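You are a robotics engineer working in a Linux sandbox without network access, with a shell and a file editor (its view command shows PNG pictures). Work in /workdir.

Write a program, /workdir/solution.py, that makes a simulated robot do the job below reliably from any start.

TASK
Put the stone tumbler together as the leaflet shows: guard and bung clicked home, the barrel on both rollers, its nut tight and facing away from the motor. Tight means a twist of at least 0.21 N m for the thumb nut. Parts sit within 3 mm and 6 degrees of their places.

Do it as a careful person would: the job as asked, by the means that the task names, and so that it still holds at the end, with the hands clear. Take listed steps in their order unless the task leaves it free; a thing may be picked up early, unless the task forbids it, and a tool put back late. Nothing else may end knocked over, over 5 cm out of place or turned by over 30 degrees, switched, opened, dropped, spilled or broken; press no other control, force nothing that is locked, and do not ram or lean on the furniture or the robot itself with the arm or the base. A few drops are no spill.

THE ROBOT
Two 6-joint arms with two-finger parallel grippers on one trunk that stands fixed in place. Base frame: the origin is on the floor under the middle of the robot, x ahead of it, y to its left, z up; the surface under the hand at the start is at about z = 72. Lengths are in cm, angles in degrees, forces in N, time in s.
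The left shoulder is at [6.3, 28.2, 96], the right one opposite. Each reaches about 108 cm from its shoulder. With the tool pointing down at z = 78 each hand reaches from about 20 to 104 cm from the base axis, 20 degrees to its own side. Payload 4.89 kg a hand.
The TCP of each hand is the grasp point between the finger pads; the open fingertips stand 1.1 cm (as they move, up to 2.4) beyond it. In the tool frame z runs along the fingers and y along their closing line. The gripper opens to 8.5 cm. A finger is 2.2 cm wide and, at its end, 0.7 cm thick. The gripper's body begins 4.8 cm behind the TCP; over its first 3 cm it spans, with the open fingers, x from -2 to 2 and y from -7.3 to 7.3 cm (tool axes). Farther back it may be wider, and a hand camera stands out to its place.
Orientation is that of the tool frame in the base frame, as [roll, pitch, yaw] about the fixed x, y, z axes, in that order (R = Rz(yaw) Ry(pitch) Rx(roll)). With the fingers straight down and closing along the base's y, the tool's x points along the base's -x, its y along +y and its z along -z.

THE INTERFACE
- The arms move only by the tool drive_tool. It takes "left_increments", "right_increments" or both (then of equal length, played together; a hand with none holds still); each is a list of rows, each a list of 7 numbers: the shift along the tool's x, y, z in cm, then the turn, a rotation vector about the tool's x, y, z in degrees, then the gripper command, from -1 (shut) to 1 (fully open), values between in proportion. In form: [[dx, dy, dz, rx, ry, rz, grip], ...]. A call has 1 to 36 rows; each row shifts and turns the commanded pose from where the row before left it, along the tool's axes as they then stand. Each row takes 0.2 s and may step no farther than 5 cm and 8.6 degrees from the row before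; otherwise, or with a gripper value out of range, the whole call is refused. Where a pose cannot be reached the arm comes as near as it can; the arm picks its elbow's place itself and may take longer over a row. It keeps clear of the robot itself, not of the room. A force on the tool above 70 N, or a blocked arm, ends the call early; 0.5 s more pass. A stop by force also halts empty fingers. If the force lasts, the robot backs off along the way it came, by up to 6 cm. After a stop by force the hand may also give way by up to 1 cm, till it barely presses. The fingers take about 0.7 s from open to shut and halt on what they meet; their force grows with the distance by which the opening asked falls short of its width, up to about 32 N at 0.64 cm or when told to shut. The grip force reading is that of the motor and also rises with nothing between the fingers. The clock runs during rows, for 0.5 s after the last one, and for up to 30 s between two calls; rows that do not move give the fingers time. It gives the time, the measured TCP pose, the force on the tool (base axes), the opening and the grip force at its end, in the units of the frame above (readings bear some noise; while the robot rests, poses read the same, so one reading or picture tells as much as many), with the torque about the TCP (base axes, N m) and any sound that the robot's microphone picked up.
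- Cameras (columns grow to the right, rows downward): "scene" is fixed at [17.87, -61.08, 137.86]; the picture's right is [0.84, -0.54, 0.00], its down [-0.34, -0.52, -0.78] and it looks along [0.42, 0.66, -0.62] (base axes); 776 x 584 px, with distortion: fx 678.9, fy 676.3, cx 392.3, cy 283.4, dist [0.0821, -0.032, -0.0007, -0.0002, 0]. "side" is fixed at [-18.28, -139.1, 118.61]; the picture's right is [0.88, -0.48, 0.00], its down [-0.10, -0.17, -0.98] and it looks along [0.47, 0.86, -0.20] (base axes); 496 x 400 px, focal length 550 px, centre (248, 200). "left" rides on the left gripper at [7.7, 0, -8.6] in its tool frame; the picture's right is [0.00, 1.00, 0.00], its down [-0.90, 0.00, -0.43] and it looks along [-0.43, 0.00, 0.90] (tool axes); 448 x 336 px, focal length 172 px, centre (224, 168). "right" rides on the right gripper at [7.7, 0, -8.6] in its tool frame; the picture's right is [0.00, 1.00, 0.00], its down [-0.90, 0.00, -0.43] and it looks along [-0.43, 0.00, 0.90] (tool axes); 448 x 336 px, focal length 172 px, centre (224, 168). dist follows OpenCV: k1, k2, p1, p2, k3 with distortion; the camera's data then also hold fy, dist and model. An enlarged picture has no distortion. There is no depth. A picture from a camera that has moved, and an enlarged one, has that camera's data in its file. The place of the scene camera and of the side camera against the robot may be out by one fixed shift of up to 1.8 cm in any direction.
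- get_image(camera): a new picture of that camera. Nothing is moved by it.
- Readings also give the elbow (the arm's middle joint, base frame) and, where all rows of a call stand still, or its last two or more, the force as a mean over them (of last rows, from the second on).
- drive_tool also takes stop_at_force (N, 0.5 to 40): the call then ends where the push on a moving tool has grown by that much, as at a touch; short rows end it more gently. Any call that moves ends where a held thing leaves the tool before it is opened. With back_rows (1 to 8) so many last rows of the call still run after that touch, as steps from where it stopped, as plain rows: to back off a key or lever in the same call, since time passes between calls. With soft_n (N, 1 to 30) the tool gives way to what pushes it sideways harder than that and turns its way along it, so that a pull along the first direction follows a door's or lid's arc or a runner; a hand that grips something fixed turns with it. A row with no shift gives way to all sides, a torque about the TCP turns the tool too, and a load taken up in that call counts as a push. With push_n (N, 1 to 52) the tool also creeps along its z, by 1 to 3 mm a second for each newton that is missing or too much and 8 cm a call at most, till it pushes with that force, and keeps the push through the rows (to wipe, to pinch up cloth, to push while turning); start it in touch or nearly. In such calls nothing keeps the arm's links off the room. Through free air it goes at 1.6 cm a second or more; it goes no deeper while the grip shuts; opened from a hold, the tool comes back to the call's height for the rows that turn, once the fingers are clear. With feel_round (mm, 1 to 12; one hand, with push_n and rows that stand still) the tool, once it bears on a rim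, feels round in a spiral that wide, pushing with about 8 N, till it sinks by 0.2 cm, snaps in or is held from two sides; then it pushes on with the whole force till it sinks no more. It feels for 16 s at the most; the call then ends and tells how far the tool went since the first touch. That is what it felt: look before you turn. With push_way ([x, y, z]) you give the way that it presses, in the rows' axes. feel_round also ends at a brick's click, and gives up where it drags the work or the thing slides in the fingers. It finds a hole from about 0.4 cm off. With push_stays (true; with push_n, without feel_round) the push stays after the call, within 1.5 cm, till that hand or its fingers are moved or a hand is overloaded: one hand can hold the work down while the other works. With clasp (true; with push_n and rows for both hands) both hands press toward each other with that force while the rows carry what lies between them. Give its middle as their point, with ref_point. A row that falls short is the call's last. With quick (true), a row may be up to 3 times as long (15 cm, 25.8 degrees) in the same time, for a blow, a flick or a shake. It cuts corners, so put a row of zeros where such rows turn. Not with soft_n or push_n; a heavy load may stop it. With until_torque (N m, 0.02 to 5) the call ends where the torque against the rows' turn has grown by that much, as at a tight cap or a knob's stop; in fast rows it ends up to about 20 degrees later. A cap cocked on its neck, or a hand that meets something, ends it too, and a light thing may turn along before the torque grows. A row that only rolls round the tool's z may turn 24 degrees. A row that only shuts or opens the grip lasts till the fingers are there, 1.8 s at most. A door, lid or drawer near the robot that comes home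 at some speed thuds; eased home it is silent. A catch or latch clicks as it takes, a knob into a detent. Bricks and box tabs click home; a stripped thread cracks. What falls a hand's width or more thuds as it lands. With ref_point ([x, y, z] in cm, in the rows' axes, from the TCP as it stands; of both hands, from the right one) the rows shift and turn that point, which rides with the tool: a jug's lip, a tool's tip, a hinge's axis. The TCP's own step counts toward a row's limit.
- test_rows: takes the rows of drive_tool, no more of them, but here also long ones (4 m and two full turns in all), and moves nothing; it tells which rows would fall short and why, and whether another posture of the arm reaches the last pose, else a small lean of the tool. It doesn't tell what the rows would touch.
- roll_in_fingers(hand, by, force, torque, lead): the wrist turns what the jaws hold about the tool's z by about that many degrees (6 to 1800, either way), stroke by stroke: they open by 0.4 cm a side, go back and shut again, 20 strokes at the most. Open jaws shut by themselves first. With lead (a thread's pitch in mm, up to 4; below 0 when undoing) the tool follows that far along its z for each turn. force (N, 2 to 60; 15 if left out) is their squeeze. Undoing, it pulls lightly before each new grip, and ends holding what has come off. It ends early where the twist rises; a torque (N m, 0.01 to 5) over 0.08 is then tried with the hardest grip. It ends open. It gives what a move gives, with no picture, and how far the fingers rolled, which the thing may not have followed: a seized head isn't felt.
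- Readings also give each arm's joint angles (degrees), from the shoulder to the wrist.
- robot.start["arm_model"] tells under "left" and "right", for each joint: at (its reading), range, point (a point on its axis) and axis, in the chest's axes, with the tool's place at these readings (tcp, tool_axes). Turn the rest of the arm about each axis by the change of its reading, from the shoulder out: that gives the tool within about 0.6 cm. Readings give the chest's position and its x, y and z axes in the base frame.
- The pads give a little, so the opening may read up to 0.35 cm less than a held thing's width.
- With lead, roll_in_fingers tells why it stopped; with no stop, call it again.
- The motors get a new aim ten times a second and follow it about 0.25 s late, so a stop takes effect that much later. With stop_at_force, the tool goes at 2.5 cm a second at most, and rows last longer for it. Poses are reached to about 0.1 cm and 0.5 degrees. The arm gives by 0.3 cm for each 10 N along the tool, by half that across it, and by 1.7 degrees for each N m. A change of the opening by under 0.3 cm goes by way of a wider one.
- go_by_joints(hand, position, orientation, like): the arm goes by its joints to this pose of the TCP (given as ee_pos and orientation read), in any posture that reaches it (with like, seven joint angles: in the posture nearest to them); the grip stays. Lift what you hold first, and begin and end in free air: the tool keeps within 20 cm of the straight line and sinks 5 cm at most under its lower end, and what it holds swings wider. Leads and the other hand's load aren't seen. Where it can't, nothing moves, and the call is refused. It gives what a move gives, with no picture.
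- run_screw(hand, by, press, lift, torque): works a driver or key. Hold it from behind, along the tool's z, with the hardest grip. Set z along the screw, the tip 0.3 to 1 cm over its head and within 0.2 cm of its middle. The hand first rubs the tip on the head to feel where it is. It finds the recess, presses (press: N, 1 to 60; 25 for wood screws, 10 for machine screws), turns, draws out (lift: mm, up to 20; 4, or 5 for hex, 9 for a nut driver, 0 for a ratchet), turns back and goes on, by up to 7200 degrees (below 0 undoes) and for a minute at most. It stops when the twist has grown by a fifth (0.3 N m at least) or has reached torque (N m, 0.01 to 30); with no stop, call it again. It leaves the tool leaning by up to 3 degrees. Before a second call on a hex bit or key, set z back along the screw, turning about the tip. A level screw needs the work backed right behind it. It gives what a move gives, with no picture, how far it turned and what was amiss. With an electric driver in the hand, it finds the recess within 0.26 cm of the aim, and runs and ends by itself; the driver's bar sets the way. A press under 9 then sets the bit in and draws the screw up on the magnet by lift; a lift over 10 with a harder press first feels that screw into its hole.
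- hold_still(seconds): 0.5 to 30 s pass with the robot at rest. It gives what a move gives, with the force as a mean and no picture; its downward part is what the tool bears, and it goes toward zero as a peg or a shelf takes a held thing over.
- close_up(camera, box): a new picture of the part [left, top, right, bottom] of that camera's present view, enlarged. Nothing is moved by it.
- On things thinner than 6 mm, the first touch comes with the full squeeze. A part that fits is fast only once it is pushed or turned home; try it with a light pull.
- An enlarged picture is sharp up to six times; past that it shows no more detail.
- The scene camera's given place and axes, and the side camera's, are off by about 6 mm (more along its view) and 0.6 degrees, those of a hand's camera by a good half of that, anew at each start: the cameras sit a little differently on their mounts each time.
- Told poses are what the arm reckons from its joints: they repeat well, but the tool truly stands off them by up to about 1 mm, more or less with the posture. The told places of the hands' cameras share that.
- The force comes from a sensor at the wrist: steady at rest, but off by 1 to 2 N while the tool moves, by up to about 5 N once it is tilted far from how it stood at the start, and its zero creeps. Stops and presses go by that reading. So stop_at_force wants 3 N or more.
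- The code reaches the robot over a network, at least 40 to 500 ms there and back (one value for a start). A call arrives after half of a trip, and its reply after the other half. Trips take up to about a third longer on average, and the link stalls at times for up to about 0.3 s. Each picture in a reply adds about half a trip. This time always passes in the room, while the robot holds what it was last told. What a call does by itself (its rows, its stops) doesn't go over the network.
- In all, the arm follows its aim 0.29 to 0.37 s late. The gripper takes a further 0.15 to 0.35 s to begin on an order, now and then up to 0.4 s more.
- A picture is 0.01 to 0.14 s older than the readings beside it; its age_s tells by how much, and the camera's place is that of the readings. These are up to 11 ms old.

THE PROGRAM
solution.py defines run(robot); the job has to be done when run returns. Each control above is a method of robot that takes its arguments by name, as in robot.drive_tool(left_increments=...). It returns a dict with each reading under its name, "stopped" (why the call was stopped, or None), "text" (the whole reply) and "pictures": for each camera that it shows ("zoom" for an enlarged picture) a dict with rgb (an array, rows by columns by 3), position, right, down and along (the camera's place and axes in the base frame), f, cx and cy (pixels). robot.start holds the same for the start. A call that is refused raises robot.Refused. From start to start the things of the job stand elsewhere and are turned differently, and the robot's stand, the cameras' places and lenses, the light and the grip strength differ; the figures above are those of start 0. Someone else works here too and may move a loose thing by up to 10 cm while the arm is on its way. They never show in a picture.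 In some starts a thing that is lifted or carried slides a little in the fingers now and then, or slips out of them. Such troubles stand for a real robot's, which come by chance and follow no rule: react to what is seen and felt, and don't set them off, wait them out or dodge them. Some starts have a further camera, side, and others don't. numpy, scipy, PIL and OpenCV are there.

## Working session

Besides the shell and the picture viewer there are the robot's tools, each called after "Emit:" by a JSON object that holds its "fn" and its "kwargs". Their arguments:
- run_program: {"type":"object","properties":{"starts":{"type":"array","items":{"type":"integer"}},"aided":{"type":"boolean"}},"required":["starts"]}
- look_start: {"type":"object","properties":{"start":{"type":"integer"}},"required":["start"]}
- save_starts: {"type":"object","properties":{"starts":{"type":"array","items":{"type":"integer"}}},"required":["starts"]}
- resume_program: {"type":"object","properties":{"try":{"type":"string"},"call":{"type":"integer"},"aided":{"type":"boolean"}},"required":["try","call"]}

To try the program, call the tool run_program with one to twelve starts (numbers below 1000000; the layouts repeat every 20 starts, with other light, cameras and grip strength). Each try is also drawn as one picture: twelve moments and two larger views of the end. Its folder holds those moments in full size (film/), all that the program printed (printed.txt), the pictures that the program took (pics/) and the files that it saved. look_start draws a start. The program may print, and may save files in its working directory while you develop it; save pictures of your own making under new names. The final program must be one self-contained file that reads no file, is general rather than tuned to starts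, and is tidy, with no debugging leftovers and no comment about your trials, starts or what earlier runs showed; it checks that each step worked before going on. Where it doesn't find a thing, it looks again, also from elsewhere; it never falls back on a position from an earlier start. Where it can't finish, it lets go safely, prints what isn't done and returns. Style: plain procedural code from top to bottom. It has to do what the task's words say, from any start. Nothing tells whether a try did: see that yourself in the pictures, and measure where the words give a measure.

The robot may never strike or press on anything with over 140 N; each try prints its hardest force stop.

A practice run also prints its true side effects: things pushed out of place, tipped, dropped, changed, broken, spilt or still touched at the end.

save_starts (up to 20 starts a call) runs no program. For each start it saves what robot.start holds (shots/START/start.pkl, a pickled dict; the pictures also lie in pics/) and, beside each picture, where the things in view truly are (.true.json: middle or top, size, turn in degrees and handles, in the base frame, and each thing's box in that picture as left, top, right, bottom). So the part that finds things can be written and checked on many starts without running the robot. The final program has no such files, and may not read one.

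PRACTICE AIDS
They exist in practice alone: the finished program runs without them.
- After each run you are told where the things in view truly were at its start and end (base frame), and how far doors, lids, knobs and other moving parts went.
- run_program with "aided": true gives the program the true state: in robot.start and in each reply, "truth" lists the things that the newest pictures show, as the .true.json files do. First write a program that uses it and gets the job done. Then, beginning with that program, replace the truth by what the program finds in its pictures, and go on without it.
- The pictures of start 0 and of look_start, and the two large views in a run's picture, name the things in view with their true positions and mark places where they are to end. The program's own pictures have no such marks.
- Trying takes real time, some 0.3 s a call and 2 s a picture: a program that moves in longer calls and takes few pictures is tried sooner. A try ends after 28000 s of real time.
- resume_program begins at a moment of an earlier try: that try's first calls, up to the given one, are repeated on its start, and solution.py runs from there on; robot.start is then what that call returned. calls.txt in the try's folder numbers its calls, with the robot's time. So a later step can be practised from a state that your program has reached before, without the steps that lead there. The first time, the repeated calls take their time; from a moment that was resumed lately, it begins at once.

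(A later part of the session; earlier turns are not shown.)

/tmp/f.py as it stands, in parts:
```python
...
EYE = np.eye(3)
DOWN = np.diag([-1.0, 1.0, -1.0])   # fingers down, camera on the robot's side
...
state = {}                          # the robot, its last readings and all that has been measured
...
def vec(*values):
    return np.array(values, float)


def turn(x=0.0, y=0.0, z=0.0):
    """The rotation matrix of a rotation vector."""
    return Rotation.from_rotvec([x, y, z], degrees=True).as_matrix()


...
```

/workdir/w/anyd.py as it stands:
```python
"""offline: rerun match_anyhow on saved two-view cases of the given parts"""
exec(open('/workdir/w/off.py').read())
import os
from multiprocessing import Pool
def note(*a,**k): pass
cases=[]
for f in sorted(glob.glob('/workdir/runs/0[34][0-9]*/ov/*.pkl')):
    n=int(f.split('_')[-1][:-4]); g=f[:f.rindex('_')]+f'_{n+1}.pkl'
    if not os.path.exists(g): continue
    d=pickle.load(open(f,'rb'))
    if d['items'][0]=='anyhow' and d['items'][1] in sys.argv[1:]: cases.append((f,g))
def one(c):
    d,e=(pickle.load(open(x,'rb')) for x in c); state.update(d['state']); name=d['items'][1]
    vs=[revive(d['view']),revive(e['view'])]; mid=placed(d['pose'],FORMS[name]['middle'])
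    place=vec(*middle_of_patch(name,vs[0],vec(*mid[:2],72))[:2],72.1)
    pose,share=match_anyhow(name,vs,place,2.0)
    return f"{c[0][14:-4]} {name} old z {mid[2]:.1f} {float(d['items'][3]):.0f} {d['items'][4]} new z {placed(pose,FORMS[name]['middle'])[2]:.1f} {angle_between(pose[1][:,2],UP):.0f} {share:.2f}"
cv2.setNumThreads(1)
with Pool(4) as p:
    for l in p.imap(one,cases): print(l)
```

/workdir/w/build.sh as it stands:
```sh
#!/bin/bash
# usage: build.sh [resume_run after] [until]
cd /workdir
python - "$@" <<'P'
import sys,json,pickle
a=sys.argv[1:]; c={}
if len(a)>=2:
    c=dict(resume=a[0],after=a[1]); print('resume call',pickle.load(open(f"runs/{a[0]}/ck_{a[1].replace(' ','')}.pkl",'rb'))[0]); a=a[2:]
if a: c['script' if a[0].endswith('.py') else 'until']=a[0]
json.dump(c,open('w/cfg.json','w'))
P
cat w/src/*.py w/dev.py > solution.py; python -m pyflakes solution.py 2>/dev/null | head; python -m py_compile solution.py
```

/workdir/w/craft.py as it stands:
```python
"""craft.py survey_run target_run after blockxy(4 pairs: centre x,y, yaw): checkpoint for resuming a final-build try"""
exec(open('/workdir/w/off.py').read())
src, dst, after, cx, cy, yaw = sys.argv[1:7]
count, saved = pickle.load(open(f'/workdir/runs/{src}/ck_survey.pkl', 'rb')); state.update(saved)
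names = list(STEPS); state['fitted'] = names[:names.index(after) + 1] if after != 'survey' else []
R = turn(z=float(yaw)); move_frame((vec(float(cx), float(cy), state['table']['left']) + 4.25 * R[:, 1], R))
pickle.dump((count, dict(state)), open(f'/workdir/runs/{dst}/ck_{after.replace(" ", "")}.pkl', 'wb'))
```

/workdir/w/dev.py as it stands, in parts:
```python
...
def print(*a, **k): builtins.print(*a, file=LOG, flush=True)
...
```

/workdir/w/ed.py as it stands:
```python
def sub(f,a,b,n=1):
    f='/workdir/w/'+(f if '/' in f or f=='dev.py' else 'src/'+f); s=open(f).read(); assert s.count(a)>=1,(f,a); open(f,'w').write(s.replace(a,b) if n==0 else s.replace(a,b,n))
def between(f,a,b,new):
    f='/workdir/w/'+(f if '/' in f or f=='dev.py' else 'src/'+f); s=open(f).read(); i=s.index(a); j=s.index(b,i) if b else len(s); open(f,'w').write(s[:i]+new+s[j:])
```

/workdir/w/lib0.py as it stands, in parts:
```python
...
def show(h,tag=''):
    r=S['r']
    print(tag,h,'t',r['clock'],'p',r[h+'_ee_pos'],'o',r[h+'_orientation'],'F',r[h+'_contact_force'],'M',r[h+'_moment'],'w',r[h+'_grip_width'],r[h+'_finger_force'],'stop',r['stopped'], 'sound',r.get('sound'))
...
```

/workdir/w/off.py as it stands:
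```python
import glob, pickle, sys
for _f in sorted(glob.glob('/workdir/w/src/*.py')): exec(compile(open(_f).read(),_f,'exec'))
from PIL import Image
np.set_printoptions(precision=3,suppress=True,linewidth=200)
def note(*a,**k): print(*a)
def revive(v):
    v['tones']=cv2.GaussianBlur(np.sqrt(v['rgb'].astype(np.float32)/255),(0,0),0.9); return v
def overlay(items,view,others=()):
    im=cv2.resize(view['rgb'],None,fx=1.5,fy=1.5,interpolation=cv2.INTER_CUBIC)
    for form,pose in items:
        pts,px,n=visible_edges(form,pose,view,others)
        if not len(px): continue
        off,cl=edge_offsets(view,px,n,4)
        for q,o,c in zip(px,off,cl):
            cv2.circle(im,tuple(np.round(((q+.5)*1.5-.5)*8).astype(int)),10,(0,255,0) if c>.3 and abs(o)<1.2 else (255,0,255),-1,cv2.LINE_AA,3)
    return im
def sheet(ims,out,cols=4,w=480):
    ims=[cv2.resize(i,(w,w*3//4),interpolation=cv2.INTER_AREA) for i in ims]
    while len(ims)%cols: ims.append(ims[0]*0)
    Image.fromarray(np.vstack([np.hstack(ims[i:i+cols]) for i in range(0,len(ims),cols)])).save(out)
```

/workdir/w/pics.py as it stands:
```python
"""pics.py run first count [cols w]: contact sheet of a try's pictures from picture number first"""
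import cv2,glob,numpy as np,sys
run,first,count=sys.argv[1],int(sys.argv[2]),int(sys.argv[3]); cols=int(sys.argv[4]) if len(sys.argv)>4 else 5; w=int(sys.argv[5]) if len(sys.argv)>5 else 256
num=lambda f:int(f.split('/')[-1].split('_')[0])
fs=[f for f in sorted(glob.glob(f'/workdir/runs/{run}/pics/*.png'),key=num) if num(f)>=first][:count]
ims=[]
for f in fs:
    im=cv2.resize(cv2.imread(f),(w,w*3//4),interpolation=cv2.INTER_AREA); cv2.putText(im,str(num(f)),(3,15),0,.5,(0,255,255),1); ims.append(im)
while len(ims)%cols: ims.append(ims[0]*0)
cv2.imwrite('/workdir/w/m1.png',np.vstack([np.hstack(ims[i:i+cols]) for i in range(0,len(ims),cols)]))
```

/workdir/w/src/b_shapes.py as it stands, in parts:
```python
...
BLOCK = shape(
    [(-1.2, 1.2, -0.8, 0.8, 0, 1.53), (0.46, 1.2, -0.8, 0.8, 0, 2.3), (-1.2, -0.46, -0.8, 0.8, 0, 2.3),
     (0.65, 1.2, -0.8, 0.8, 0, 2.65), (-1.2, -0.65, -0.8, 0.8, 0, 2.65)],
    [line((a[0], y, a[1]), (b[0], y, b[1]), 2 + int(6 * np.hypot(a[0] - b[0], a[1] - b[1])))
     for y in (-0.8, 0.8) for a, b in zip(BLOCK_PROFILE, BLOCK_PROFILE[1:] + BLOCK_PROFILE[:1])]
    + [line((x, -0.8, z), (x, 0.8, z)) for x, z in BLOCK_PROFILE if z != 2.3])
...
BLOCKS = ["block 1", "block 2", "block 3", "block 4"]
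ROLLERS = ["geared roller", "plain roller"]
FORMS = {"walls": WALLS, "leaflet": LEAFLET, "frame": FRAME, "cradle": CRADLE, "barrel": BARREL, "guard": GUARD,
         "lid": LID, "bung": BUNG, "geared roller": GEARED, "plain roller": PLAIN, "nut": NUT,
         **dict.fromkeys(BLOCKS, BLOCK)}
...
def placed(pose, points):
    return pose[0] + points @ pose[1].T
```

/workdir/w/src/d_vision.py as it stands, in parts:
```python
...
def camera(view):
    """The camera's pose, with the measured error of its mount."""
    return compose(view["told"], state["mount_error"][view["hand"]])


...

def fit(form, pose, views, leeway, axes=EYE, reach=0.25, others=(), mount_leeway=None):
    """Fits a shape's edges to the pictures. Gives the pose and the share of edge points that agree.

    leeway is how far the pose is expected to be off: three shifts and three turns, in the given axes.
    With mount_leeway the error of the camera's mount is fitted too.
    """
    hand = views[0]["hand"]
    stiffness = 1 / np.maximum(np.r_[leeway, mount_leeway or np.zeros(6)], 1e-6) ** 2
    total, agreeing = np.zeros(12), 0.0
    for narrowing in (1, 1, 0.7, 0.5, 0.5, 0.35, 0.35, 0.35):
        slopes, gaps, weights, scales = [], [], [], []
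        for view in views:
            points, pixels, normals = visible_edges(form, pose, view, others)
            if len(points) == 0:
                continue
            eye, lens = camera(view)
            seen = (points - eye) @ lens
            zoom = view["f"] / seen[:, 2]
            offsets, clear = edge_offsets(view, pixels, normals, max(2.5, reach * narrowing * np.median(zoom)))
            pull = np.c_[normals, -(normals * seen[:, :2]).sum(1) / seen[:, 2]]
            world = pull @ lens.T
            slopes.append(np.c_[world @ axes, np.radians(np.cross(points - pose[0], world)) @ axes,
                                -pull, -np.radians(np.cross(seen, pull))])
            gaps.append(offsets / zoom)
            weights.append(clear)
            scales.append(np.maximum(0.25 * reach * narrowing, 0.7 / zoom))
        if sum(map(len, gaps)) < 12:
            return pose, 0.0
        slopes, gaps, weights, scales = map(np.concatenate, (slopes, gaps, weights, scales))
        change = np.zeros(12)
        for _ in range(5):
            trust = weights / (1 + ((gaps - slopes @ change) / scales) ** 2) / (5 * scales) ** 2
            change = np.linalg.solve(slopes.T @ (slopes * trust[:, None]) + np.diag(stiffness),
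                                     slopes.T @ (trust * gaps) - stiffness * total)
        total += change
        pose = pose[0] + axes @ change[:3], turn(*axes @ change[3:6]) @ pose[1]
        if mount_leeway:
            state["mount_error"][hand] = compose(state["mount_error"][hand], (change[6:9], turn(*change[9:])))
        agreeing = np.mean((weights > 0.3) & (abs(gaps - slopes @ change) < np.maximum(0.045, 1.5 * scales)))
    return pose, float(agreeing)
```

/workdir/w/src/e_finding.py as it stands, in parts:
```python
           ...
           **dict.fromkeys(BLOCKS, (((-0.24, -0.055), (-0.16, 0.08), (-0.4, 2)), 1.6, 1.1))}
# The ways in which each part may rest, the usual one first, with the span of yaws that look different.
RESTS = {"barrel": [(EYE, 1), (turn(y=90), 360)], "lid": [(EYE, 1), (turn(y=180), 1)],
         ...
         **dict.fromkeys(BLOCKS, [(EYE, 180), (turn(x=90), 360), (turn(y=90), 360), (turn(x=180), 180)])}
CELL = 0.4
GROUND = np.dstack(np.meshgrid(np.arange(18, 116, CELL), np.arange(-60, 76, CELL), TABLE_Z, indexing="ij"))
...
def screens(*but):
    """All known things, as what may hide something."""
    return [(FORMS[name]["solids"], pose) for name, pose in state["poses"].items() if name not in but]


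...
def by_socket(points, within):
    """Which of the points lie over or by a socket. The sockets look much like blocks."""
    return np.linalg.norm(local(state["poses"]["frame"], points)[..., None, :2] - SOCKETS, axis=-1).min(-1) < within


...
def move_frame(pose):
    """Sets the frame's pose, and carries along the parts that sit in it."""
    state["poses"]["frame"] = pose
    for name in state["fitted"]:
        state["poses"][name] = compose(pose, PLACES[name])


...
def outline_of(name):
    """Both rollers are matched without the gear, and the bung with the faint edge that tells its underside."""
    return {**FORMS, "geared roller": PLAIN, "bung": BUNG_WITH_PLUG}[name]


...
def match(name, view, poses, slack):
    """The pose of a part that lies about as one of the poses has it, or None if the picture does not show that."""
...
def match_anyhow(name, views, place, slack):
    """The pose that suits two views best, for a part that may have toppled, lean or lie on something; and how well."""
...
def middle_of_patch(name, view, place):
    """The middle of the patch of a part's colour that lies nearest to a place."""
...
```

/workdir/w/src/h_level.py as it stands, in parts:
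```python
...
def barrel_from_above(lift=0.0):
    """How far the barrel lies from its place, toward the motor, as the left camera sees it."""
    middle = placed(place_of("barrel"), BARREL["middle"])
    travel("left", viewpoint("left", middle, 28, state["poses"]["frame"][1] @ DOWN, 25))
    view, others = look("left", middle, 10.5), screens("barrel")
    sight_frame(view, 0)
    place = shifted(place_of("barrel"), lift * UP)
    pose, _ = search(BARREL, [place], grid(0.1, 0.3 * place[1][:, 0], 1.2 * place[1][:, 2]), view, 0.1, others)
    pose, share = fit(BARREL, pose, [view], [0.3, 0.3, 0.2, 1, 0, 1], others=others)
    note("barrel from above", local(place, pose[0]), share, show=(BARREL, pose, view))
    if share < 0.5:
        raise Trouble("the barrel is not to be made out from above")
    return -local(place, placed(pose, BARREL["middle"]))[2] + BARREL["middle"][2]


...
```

View /workdir/w/m1.png

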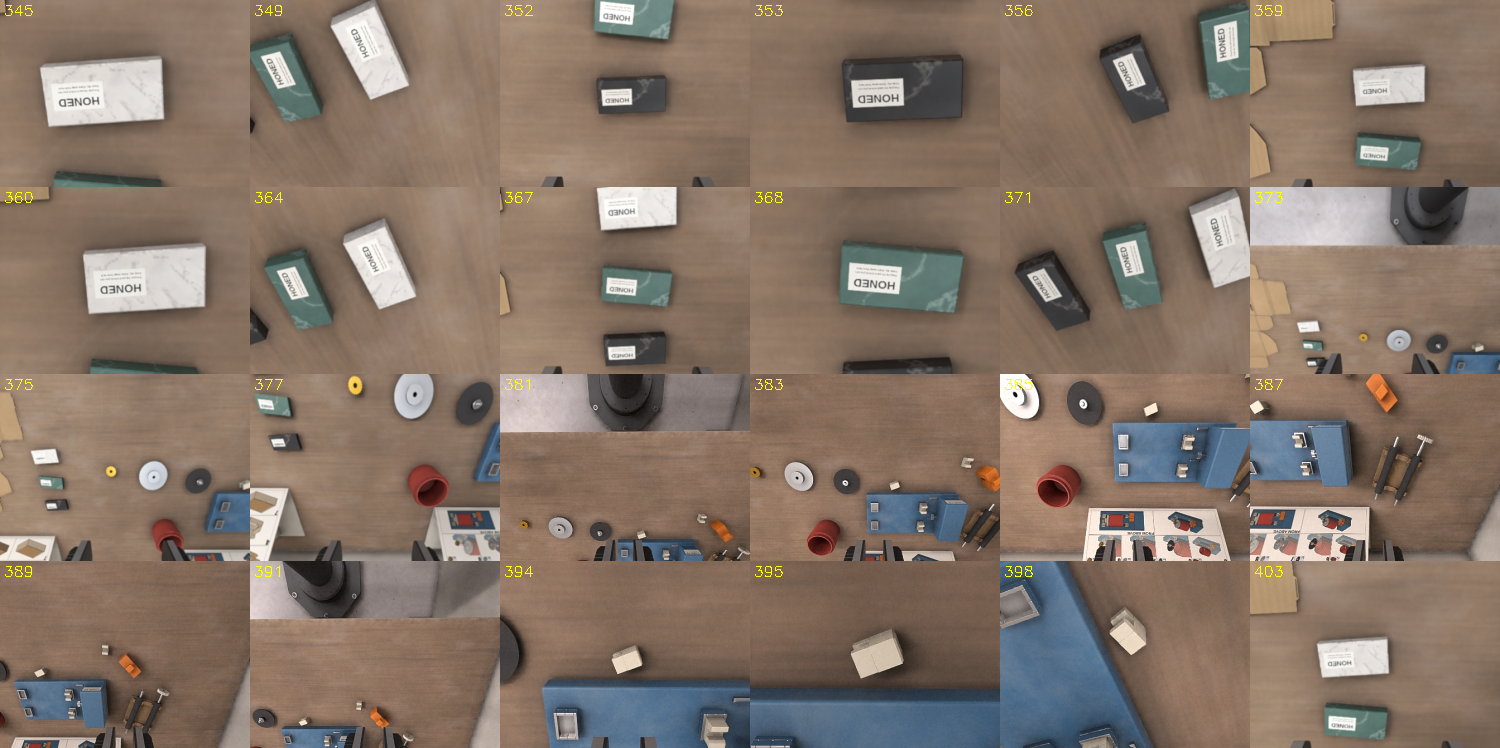

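```bash
cd /workdir/w; cat > blkm.py <<'E'
exec(open('/workdir/w/off.py').read())
import json
count,saved=pickle.load(open('/workdir/runs/046_start100/ck_survey.pkl','rb')); state.update(saved)
print({n:state['poses'][n][0] for n in BLOCKS})
state['fitted']=BLOCKS[:2]; move_frame(state['poses']['frame'])
state['poses'].pop('block 3',None)
def load(n,hand,run='045_start100'):
    j=json.load(open(f'/workdir/runs/{run}/pics/{n}_zoom.json')); rgb=np.array(Image.open(f'/workdir/runs/{run}/pics/{n}_zoom.png').convert('RGB'))
    axes=Rotation.from_matrix(np.array([j['right'],j['down'],j['along']]).T).as_matrix()
    return revive(dict(hand=hand,rgb=rgb,told=(vec(*j['position']),axes),f=j['f'],centre=vec(j['cx'],j['cy'])-.5,tool=(vec(0,0,300),DOWN),opening=8))
def note(*a,show=None):
    print(*a)
    if show: IMS.append(overlay([show[:2]],show[2]))
IMS=[]
if __name__=='__main__':
  for a,b in ((253,256),(306,309),(395,398)):
    vs=[load(a,'left'),load(b,'left')]
    place=vec(*middle_of_patch('block 3',vs[0],vec(62.1,5.7,72))[:2],state['table']['left']); print(place)
    match_anyhow('block 3',vs,place,2.0)
  sheet(IMS[:4],'/workdir/w/m1.png',2,560)
E
python blkm.py; python pics.py 045_start100 314 14 7 200 >/dev/null; cp m1.png m2.png; python blkm.py >/dev/null
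```

```text
{'block 1': array([83.118,  5.195, 72.124]), 'block 2': array([51.656,  6.916, 72.124]), 'block 3': array([60.815, -1.676, 72.123]), 'block 4': array([55.576, 26.26 , 72.124])}
[62.133  5.733 72.125]
anyhow block 3 [62.13   5.674 73.318] 89.99999999999984 [0.689]
  second
[62.16   5.74  72.125]
anyhow block 3 [62.134  5.684 73.319] 89.99999999999966 [0.643]
  second
[62.16   5.74  72.125]
anyhow block 3 [62.147  5.693 73.319] 89.99999999999993 [0.662]
  second
```

View /workdir/w/m1.png

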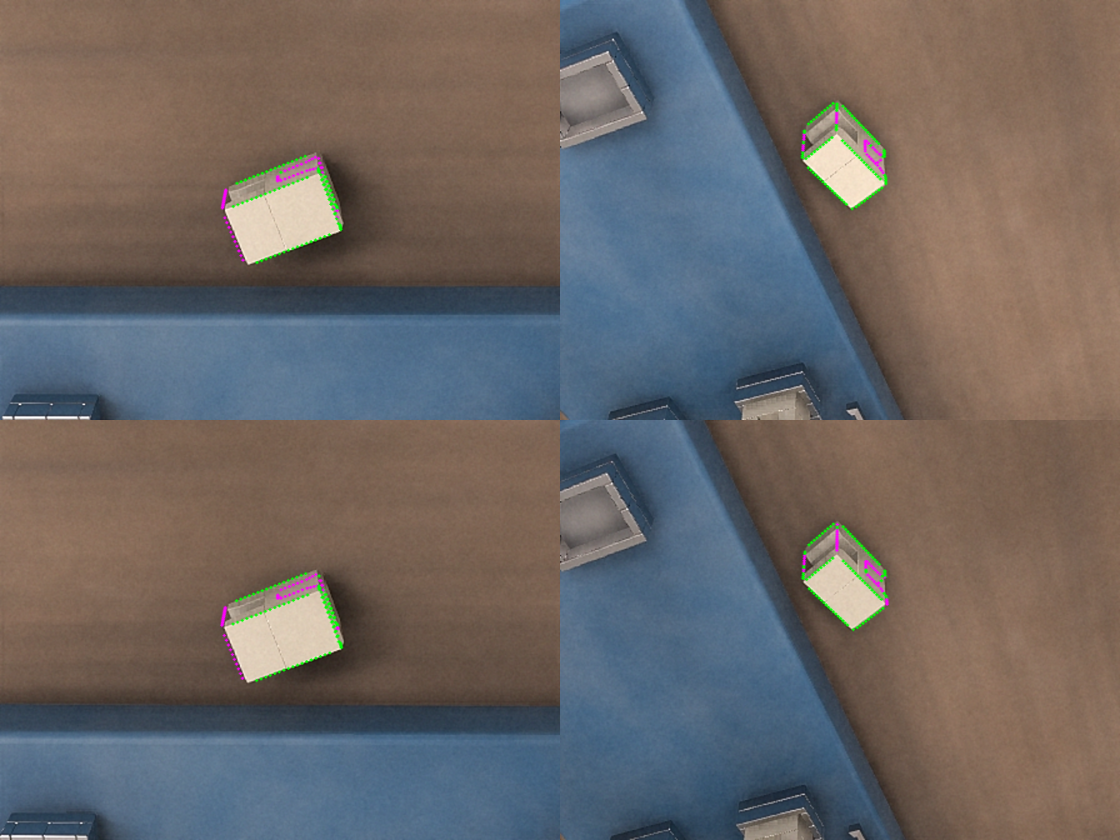

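```bash
cd /workdir/w; cat > blkm2.py <<'E'
__name__='x'
exec(open('/workdir/w/blkm.py').read())
import os
ns=sorted(int(f.split('_')[0]) for f in os.listdir('/workdir/runs/045_start100/pics') if f.endswith('png'))
print([n for n in ns if 305<n<480])
for a,b in ((315,318),(345,349),(353,356),(360,364),(368,371)):
    if a not in ns or b not in ns: continue
    vs=[load(a,'right'),load(b,'right')]
    eye,ax=camera(vs[0]); ray=ax@vec(*((vec(224,168)-vs[0]['centre'])/vs[0]['f']),1); place=eye+ray*(73.7-eye[2])/ray[2]; place[2]=72.1
    match_anyhow('block 3',vs,place,2.0)
sheet(IMS[:8],'/workdir/w/m1.png',4,380)
E
python blkm2.py
```

```text
{'block 1': array([83.118,  5.195, 72.124]), 'block 2': array([51.656,  6.916, 72.124]), 'block 3': array([60.815, -1.676, 72.123]), 'block 4': array([55.576, 26.26 , 72.124])}
[306, 309, 314, 315, 318, 321, 322, 325, 329, 330, 333, 338, 341, 344, 345, 349, 352, 353, 356, 359, 360, 364, 367, 368, 371, 373, 375, 377, 381, 383, 385, 387, 389, 391, 394, 395, 398, 403, 404, 407, 410, 411, 414, 417, 418, 422, 427, 429, 432, 435, 436, 439, 445, 448, 451, 452, 455, 458, 459, 462, 468, 471, 474, 475, 478]
anyhow block 3 [ 53.446 -52.686  72.895] 89.99999999999962 [0.325]
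  second
anyhow block 3 [ 53.357 -52.813  72.894] 89.99999999999999 [0.383]
  second
anyhow block 3 [ 69.101 -56.436  73.853] 161.12916644295765 [0.725]
  second
anyhow block 3 [ 52.961 -57.07   74.044] 89.07069275802671 [0.733]
  second
anyhow block 3 [ 61.355 -56.588  74.293] 87.82647355059557 [0.628]
  second
```

View /workdir/w/m1.png

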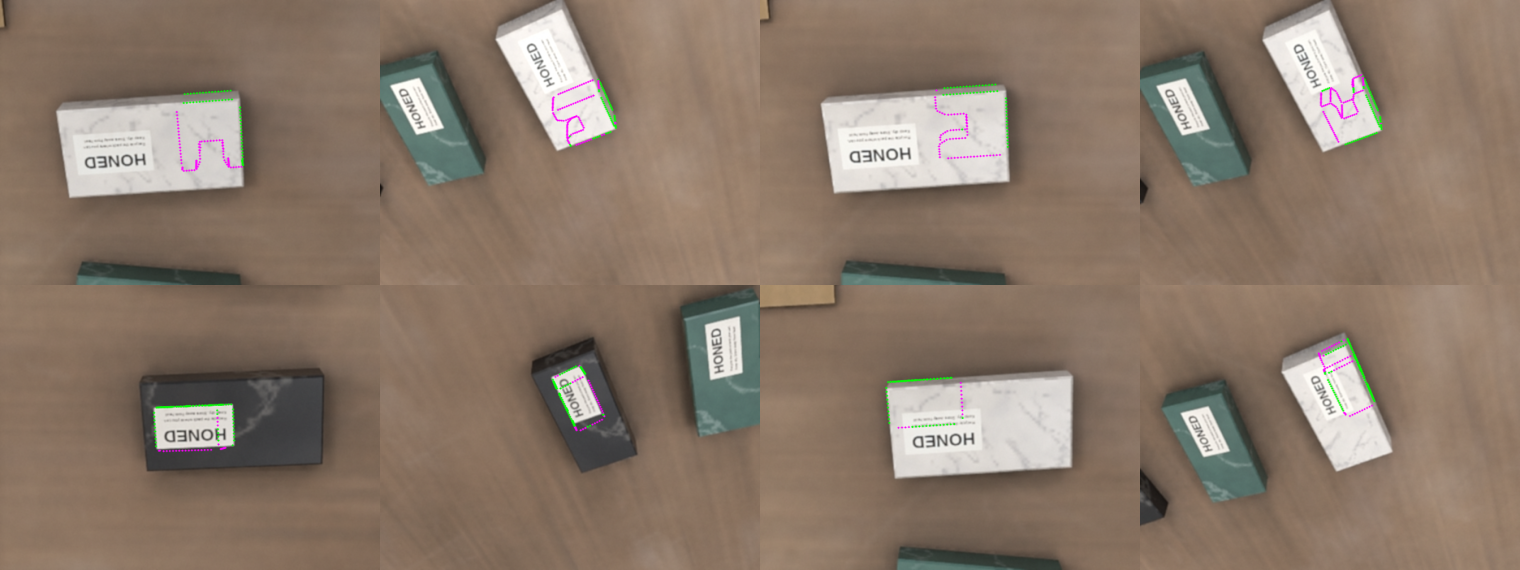

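```bash
cd /workdir/w; cp -r src src_v3; cat > e1.py <<'E'
exec(open('ed.py').read())
sub('d_vision.py','''        slopes, gaps, weights, scales = [], [], [], []
''','''        slopes, gaps, weights, scales, cells = [], [], [], [], []
''')
sub('d_vision.py','''0.7 / zoom))
''','''0.7 / zoom))
            cells.append(np.round(pixels * 8 / np.median(zoom)) @ (1, 1e3) + 1e6 * len(cells))
''')
sub('d_vision.py','''        slopes, gaps, weights, scales = map(np.concatenate, (slopes, gaps, weights, scales))''','''        slopes, gaps, weights, scales, cells = map(np.concatenate, (slopes, gaps, weights, scales, cells))''')
sub('d_vision.py','''        agreeing = np.mean((weights > 0.3) & (abs(gaps - slopes @ change) < np.maximum(0.045, 1.5 * scales)))
    return pose, float(agreeing)''','''    agrees = (weights > 0.3) & (abs(gaps - slopes @ change) < np.maximum(0.045, 1.5 * scales))
    _, cell, crowds = np.unique(cells, return_inverse=True, return_counts=True)
    return pose, float(np.average(agrees, weights=1 / crowds[cell]))''')
sub('d_vision.py','total, agreeing = np.zeros(12), 0.0','total = np.zeros(12)')
sub('d_vision.py','''Gives the pose and the share of edge points that agree.
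''','''Gives the pose and the share of edge points that agree; crowded ones count as one.
''')
between('e_finding.py','# The ways in which each part may rest','CELL = 0.4','''# The ways in which each part may rest, the usual one first, with the span of yaws to try.
# What looks alike end for end has both ways listed, so that each is tried on its own.
ON_SIDE, ON_FACE = ([(turn(*way * axis), 180) for way in (90, -90)] for axis in (EYE[1], EYE[0]))
RESTS = {"barrel": [(EYE, 1), *ON_SIDE], "lid": [(EYE, 1), (turn(y=180), 1)],
         "bung": [(EYE, 1), (turn(y=145.4), 360), (turn(y=180), 1)], "nut": [(EYE, 1), *ON_SIDE, (turn(y=180), 1)],
         "guard": [(rotation, 360) for rotation in (EYE, turn(x=90), turn(x=-90), turn(y=90), turn(y=-90))],
         **dict.fromkeys(ROLLERS, ON_SIDE[:1]),
         **dict.fromkeys(BLOCKS, [(EYE, 180), *ON_FACE, *ON_SIDE, (turn(x=180), 180)])}
''')
E
python e1.py; python blkm.py; python blkm2.py | tail -n +3 | grep -v second; sed -i 's/Pool(4)/Pool(2)/' anyd.py; time OMP_NUM_THREADS=1 python anyd.py "block 1" "block 2" "block 3" "block 4" > anyd_blocks.txt; wc -l anyd_blocks.txt
```

```text
{'block 1': array([83.118,  5.195, 72.124]), 'block 2': array([51.656,  6.916, 72.124]), 'block 3': array([60.815, -1.676, 72.123]), 'block 4': array([55.576, 26.26 , 72.124])}
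[62.133  5.733 72.125]
anyhow block 3 [62.11   5.724 73.316] 90.0000000000005 [0.87]
  second
[62.16   5.74  72.125]
anyhow block 3 [62.117  5.733 73.317] 90.00000000000054 [0.859]
  second
[62.16   5.74  72.125]
anyhow block 3 [62.126  5.749 73.317] 90.00000000000041 [0.884]
  second
anyhow block 3 [ 53.352 -52.835  72.895] 89.99999999999999 [0.391]
anyhow block 3 [ 53.357 -52.813  72.894] 89.99999999999999 [0.415]
anyhow block 3 [ 69.101 -56.436  73.853] 161.12916644295765 [0.616]
anyhow block 3 [ 53.754 -57.274  72.902] 89.99999999999942 [0.575]
anyhow block 3 [ 61.021 -56.628  72.898] 90.00000000000009 [0.486]
Still running in the background as job /tmp/bash_jobs.1000/272f873645db (pid 11745).
```

```bash
cd /workdir/w; ls /tmp/bash_jobs.1000/272f873645db; cat /tmp/bash_jobs.1000/272f873645db/rc 2>/dev/null; pgrep -af anyd | head; wc -l anyd_blocks.txt; diff -r src_v3 src | head -60
```

```text
pid
rc
stderr
stdout
waiter
0
119 anyd_blocks.txt
diff -r src_v3/d_vision.py src/d_vision.py
119c119
<     """Fits a shape's edges to the pictures. Gives the pose and the share of edge points that agree.
---
>     """Fits a shape's edges to the pictures. Gives the pose and the share of edge points that agree; crowded ones count as one.
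126c126
<     total, agreeing = np.zeros(12), 0.0
---
>     total = np.zeros(12)
128c128
<         slopes, gaps, weights, scales = [], [], [], []
---
>         slopes, gaps, weights, scales, cells = [], [], [], [], []
143a144
>             cells.append(np.round(pixels * 8 / np.median(zoom)) @ (1, 1e3) + 1e6 * len(cells))
146c147
<         slopes, gaps, weights, scales = map(np.concatenate, (slopes, gaps, weights, scales))
---
>         slopes, gaps, weights, scales, cells = map(np.concatenate, (slopes, gaps, weights, scales, cells))
156,157c157,159
<         agreeing = np.mean((weights > 0.3) & (abs(gaps - slopes @ change) < np.maximum(0.045, 1.5 * scales)))
<     return pose, float(agreeing)
---
>     agrees = (weights > 0.3) & (abs(gaps - slopes @ change) < np.maximum(0.045, 1.5 * scales))
>     _, cell, crowds = np.unique(cells, return_inverse=True, return_counts=True)
>     return pose, float(np.average(agrees, weights=1 / crowds[cell]))
diff -r src_v3/e_finding.py src/e_finding.py
17,20c17,21
< # The ways in which each part may rest, the usual one first, with the span of yaws that look different.
< RESTS = {"barrel": [(EYE, 1), (turn(y=90), 360)], "lid": [(EYE, 1), (turn(y=180), 1)],
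<          "bung": [(EYE, 1), (turn(y=145.4), 360), (turn(y=180), 1)],
<          "nut": [(EYE, 1), (turn(y=90), 360), (turn(y=180), 1)],
---
> # The ways in which each part may rest, the usual one first, with the span of yaws to try.
> # What looks alike end for end has both ways listed, so that each is tried on its own.
> ON_SIDE, ON_FACE = ([(turn(*way * axis), 180) for way in (90, -90)] for axis in (EYE[1], EYE[0]))
> RESTS = {"barrel": [(EYE, 1), *ON_SIDE], "lid": [(EYE, 1), (turn(y=180), 1)],
>          "bung": [(EYE, 1), (turn(y=145.4), 360), (turn(y=180), 1)], "nut": [(EYE, 1), *ON_SIDE, (turn(y=180), 1)],
22,23c23,24
<          **dict.fromkeys(ROLLERS, [(turn(y=90), 180)]),
<          **dict.fromkeys(BLOCKS, [(EYE, 180), (turn(x=90), 360), (turn(y=90), 360), (turn(x=180), 180)])}
---
>          **dict.fromkeys(ROLLERS, ON_SIDE[:1]),
>          **dict.fromkeys(BLOCKS, [(EYE, 180), *ON_FACE, *ON_SIDE, (turn(x=180), 180)])}
```

```bash
cd /workdir/w; python - <<'E'
import re,pickle,numpy as np,sys
exec(open('/workdir/w/off.py').read())
rows=[]
for l in open('/workdir/w/anyd_blocks.txt'):
    m=re.match(r'(\S+) (block \d) old z (\S+) (\d+) \[(.*)\] new z (\S+) (\d+) (\S+)',l)
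    f,n,oz,ot,os_,nz,nt,ns=m.groups(); old=max(map(float,os_.split()))
    d=pickle.load(open(f'/workdir/runs/{f}.pkl','rb')); state.update(d['state'])
    sock=bool(by_socket(placed(d['pose'],BLOCK['middle']),2.0))
    rows.append((sock,old,float(ns),f.replace('/ov/',' ').replace('_start',':'),oz,ot,nz,nt))
for sock in (False,True):
    print('by socket' if sock else 'elsewhere')
    R=sorted([r for r in rows if r[0]==sock],key=lambda r:-r[1])
    same=[r for r in R if abs(float(r[4])-float(r[6]))<.25 and abs(int(r[5])-int(r[7]))<5 and r[1]>.74]
    if same: print('  unchanged poses with old >.74:',len(same),'old',np.percentile([r[1] for r in same],[0,10,50]).round(2),'new',np.percentile([r[2] for r in same],[0,10,50]).round(2))
    low=[r for r in R if r not in same and max(r[1:3])<.6]; print('  low:',len(low))
    for r in R:
        if r not in same and r not in low: print('  ',r[3],f'{r[1]:.2f}->{r[2]:.2f}',*r[4:])
E
```

```text
elsewhere
  unchanged poses with old >.74: 36 old [0.75 0.81 0.93] new [0.74 0.84 0.92]
  low: 17
   031:72 156_19 0.84->0.93 72.9 93 73.4 0
   031:73 243_32 0.81->0.85 73.4 90 73.1 91
   036:77 321_45 0.74->0.71 72.9 90 72.9 90
   031:73 278_36 0.73->0.69 73.2 1 73.4 0
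   036:77 355_49 0.73->0.70 72.9 90 72.9 90
   034:70 271_24 0.72->0.74 76.6 104 76.6 104
   036:75 262_35 0.72->0.76 73.4 90 73.3 90
   034:70 175_9 0.70->0.73 76.6 104 76.6 104
   034:70 182_11 0.68->0.70 76.6 105 76.6 105
   034:70 223_17 0.68->0.74 76.6 105 76.6 106
   034:70 285_28 0.68->0.71 76.6 104 76.6 104
   034:70 415_52 0.65->0.68 76.6 105 76.6 105
   034:70 348_39 0.64->0.65 76.6 105 76.6 105
   036:77 284_40 0.63->0.60 76.3 165 78.7 91
   034:70 145_1 0.62->0.73 76.5 104 76.6 104
   031:73 390_53 0.60->0.49 75.2 124 76.3 90
   034:70 341_37 0.60->0.71 76.4 104 76.6 104
   034:70 209_13 0.59->0.72 76.5 103 76.6 104
   034:70 401_48 0.55->0.68 76.5 102 76.6 104
   031:70 189_28 0.45->0.65 77.2 119 74.6 100
   031:70 182_26 0.43->0.66 78.9 134 76.4 90
   031:70 175_24 0.36->0.66 76.4 180 76.6 150
by socket
  low: 22
   031:73 155_20 0.71->0.62 76.1 89 76.3 90
   031:73 148_18 0.68->0.69 76.7 88 76.3 90
   031:70 152_18 0.67->0.64 76.1 101 76.0 102
   031:72 141_15 0.67->0.63 76.1 104 76.1 104
   036:77 269_36 0.66->0.64 76.1 80 76.1 80
   036:77 393_53 0.66->0.67 76.1 99 76.1 99
   031:73 141_16 0.63->0.59 76.1 82 74.0 99
   034:70 168_7 0.63->0.63 75.5 80 75.8 149
   034:70 355_41 0.63->0.62 75.9 79 75.6 101
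   034:70 216_15 0.62->0.66 75.8 79 75.9 101
   034:70 278_26 0.62->0.66 76.1 79 75.9 101
   034:70 300_32 0.62->0.58 76.3 90 77.3 77
   031:73 162_22 0.61->0.53 76.0 80 76.0 78
   031:70 295_45 0.60->0.53 75.5 103 75.5 103
   031:70 438_71 0.60->0.57 76.0 79 76.5 101
   034:70 408_50 0.60->0.57 76.2 103 76.2 103
   034:70 423_54 0.57->0.62 75.7 101 77.4 100
   031:70 384_62 0.55->0.60 75.9 79 75.6 157
   034:70 160_5 0.55->0.60 75.7 72 76.1 99
   036:75 255_33 0.55->0.72 75.9 90 75.6 106
   031:72 386_51 0.54->0.64 75.7 81 76.1 81
   031:70 369_58 0.52->0.62 76.3 90 76.0 106
```

```bash
cd /workdir/w; cat > shareb.py <<'E'
exec(open('/workdir/w/off.py').read())
new_fit=fit
s=open('/workdir/w/src_v3/d_vision.py').read(); exec(s[s.index('def fit('):]); old_fit=fit
res={}
fs=sorted(glob.glob('/workdir/runs/02[56]*/ov/*.pkl')+glob.glob('/workdir/runs/03[6]*/ov/*.pkl')+glob.glob('/workdir/runs/04*/ov/*.pkl'))
for f in fs:
    d=pickle.load(open(f,'rb')); it=d['items']; k=it[0]
    if k in('match','seat','sight','held'): name=it[1]
    elif k=='frame': name='frame'
    elif k=='barrel from above': name='barrel'
    else: continue
    try:
        if float(it[-1])<.55: continue
    except ValueError: continue
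    key=(k,name[:5]); 
    if len(res.get(key,[]))>=40: continue
    state.update(d['state']); v=revive(d['view'])
    form=outline_of(name) if k=='match' else FORMS[name]
    others=() if k=='held' else screens(name,'cradle')
    res.setdefault(key,[]).append([g(form,d['pose'],[v],[.02]*3+[0]*3,others=others)[1] for g in (old_fit,new_fit)])
for k,a in sorted(res.items()):
    a=np.array(a); print(k,len(a),'old',np.percentile(a[:,0],[0,10,50]).round(2),'new',np.percentile(a[:,1],[0,10,50]).round(2))
E
time python shareb.py
```

```text
('barrel from above', 'barre') 40 old [0.74 0.9  0.95] new [0.74 0.9  0.95]
('frame', 'frame') 40 old [0.7  0.73 0.95] new [0.7  0.73 0.95]
('held', 'barre') 15 old [0.89 0.91 0.96] new [0.89 0.92 0.95]
('held', 'block') 40 old [0.75 0.81 0.87] new [0.75 0.79 0.86]
('held', 'bung') 25 old [0.8  0.85 0.91] new [0.8  0.84 0.91]
('held', 'geare') 19 old [0.74 0.78 0.82] new [0.74 0.78 0.83]
('held', 'guard') 14 old [0.66 0.74 0.8 ] new [0.66 0.74 0.81]
('held', 'lid') 21 old [0.81 0.83 0.9 ] new [0.81 0.83 0.91]
('held', 'nut') 19 old [0.86 0.88 0.93] new [0.85 0.87 0.93]
('held', 'plain') 15 old [0.79 0.81 0.85] new [0.78 0.81 0.85]
('match', 'barre') 40 old [0.71 0.89 0.94] new [0.69 0.88 0.93]
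('match', 'block') 40 old [0.84 0.91 0.96] new [0.83 0.89 0.97]
('match', 'bung') 40 old [0.81 0.85 0.91] new [0.79 0.86 0.91]
('match', 'geare') 40 old [0.65 0.68 0.76] new [0.66 0.7  0.77]
('match', 'guard') 40 old [0.68 0.79 0.86] new [0.68 0.79 0.86]
('match', 'lid') 40 old [0.8  0.85 0.91] new [0.8  0.85 0.91]
('match', 'nut') 40 old [0.76 0.82 0.87] new [0.77 0.82 0.86]
('match', 'plain') 40 old [0.7  0.72 0.8 ] new [0.7  0.72 0.8 ]
('seat', 'block') 40 old [0.77 0.88 0.93] new [0.74 0.88 0.93]
('seat', 'geare') 19 old [0.67 0.71 0.79] new [0.68 0.72 0.79]
('seat', 'guard') 14 old [0.8  0.84 0.87] new [0.8  0.83 0.87]
('seat', 'plain') 15 old [0.76 0.79 0.83] new [0.76 0.79 0.83]
('sight', 'barre') 29 old [0.74 0.87 0.92] new [0.71 0.86 0.93]
('sight', 'bung') 14 old [0.84 0.86 0.91] new [0.83 0.86 0.9 ]
('sight', 'lid') 13 old [0.91 0.92 0.95] new [0.91 0.93 0.95]
('sight', 'nut') 11 old [0.82 0.86 0.88] new [0.81 0.84 0.88]
real	0m36.896s
user	0m36.097s
sys	0m0.630s
```

```bash
cd /workdir/w; python craft.py 046_start100 045_start100 "block 2" 71.5 7.05 0; ./build.sh; echo '{"redo":[["045_start100","block 2",204,"block 3"]],"last":"block 4"}' > cfg.json
```

```text
(no output)
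```

Emit:
{"fn": "resume_program", "kwargs": {"try": "045_start100", "call": 204, "aided": true}}

```text
start 100: the program ran to its end; ended at 750 s after 178 calls; force stops 0; side effects: none; picture: runs/047_start100/film.png
truly, at the start (base frame, cm): bearing block middle [51.6, 6.8, 73.4], turned -29.0 degrees; bearing block middle [83.1, 5.1, 73.4], turned -167.0 degrees; bearing block middle [55.6, 26.2, 73.4], turned -95.0 degrees; bearing block middle [60.8, -1.8, 73.4], turned 141.0 degrees; geared roller middle [77.1, 41.1, 74.5], turned -108.0 degrees; plain roller middle [76.2, 34.7, 74.5], turned -108.0 degrees; tumbler barrel middle [79.0, -17.7, 77.0], turned -21.0 degrees; barrel lid middle [59.5, -23.5, 73.2], turned -67.0 degrees; gear guard middle [59.8, 33.3, 75.3], turned -47.0 degrees; rubber bung middle [61.1, -9.3, 73.7], turned 4.0 degrees; thumb nut middle [58.1, -36.3, 72.8], turned -14.0 degrees; roller cradle middle [77.2, 37.8, 73.2], turned -108.0 degrees; tumbler frame middle [71.5, 11.3, 76.7], turned -90.0 degrees
truly, at the end (base frame, cm): bearing block middle [74.7, -0.5, 77.0], turned -89.0 degrees; bearing block middle [74.7, 14.5, 77.0], turned 91.0 degrees; bearing block middle [68.3, -0.5, 77.0], turned 90.0 degrees; bearing block middle [68.3, 14.5, 77.0], turned 90.0 degrees; geared roller middle [77.1, 41.1, 74.5], turned -108.0 degrees; plain roller middle [76.2, 34.7, 74.5], turned -108.0 degrees; tumbler barrel middle [79.0, -17.7, 77.0], turned -21.0 degrees; barrel lid middle [59.5, -23.5, 73.2], turned -67.0 degrees; gear guard middle [59.8, 33.3, 75.3], turned -47.0 degrees; rubber bung middle [61.1, -9.3, 73.7], turned 4.0 degrees; thumb nut middle [58.1, -36.3, 72.8], turned -14.0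 degrees; tumbler frame middle [71.5, 11.3, 76.7], turned -90.0 degrees; leaflet middle [97.9, 8.9, 85.3], turned -90.0 degrees; sample mailer left inner wall middle [44.5, -63.3, 72.1], turned to 0.0 degrees (shut 90.0, open 0.0); marble sample middle [54.0, -55.0, 72.8], turned -86.0 degrees; sample mailer left wall top middle [44.5, -66.5, 72.1], turned to 0.0 degrees (shut 90.0, open 0.0)
truly, parts that move: sample mailer left inner wall turns from 90 (shut) to 0 (open) degrees: 0 at the start, 0 to 0 on the way, 0 at the end; sample mailer left lid wing turns from 90 (shut) to 0 (open) degrees: 0 at the start, 0 to 0 on the way, 0 at the end; sample mailer left wall top turns from 90 (shut) to 0 (open) degrees: 0 at the start, 0 to 0 on the way, 0 at the end
NOT DONE 382 calls 459 s
```

```bash
cd /workdir/w; ./build.sh; echo '{"drop":["block 3","geared roller","plain roller","guard","barrel","bung","lid","nut"]}' > cfg.json
```

```text
(no output)
```

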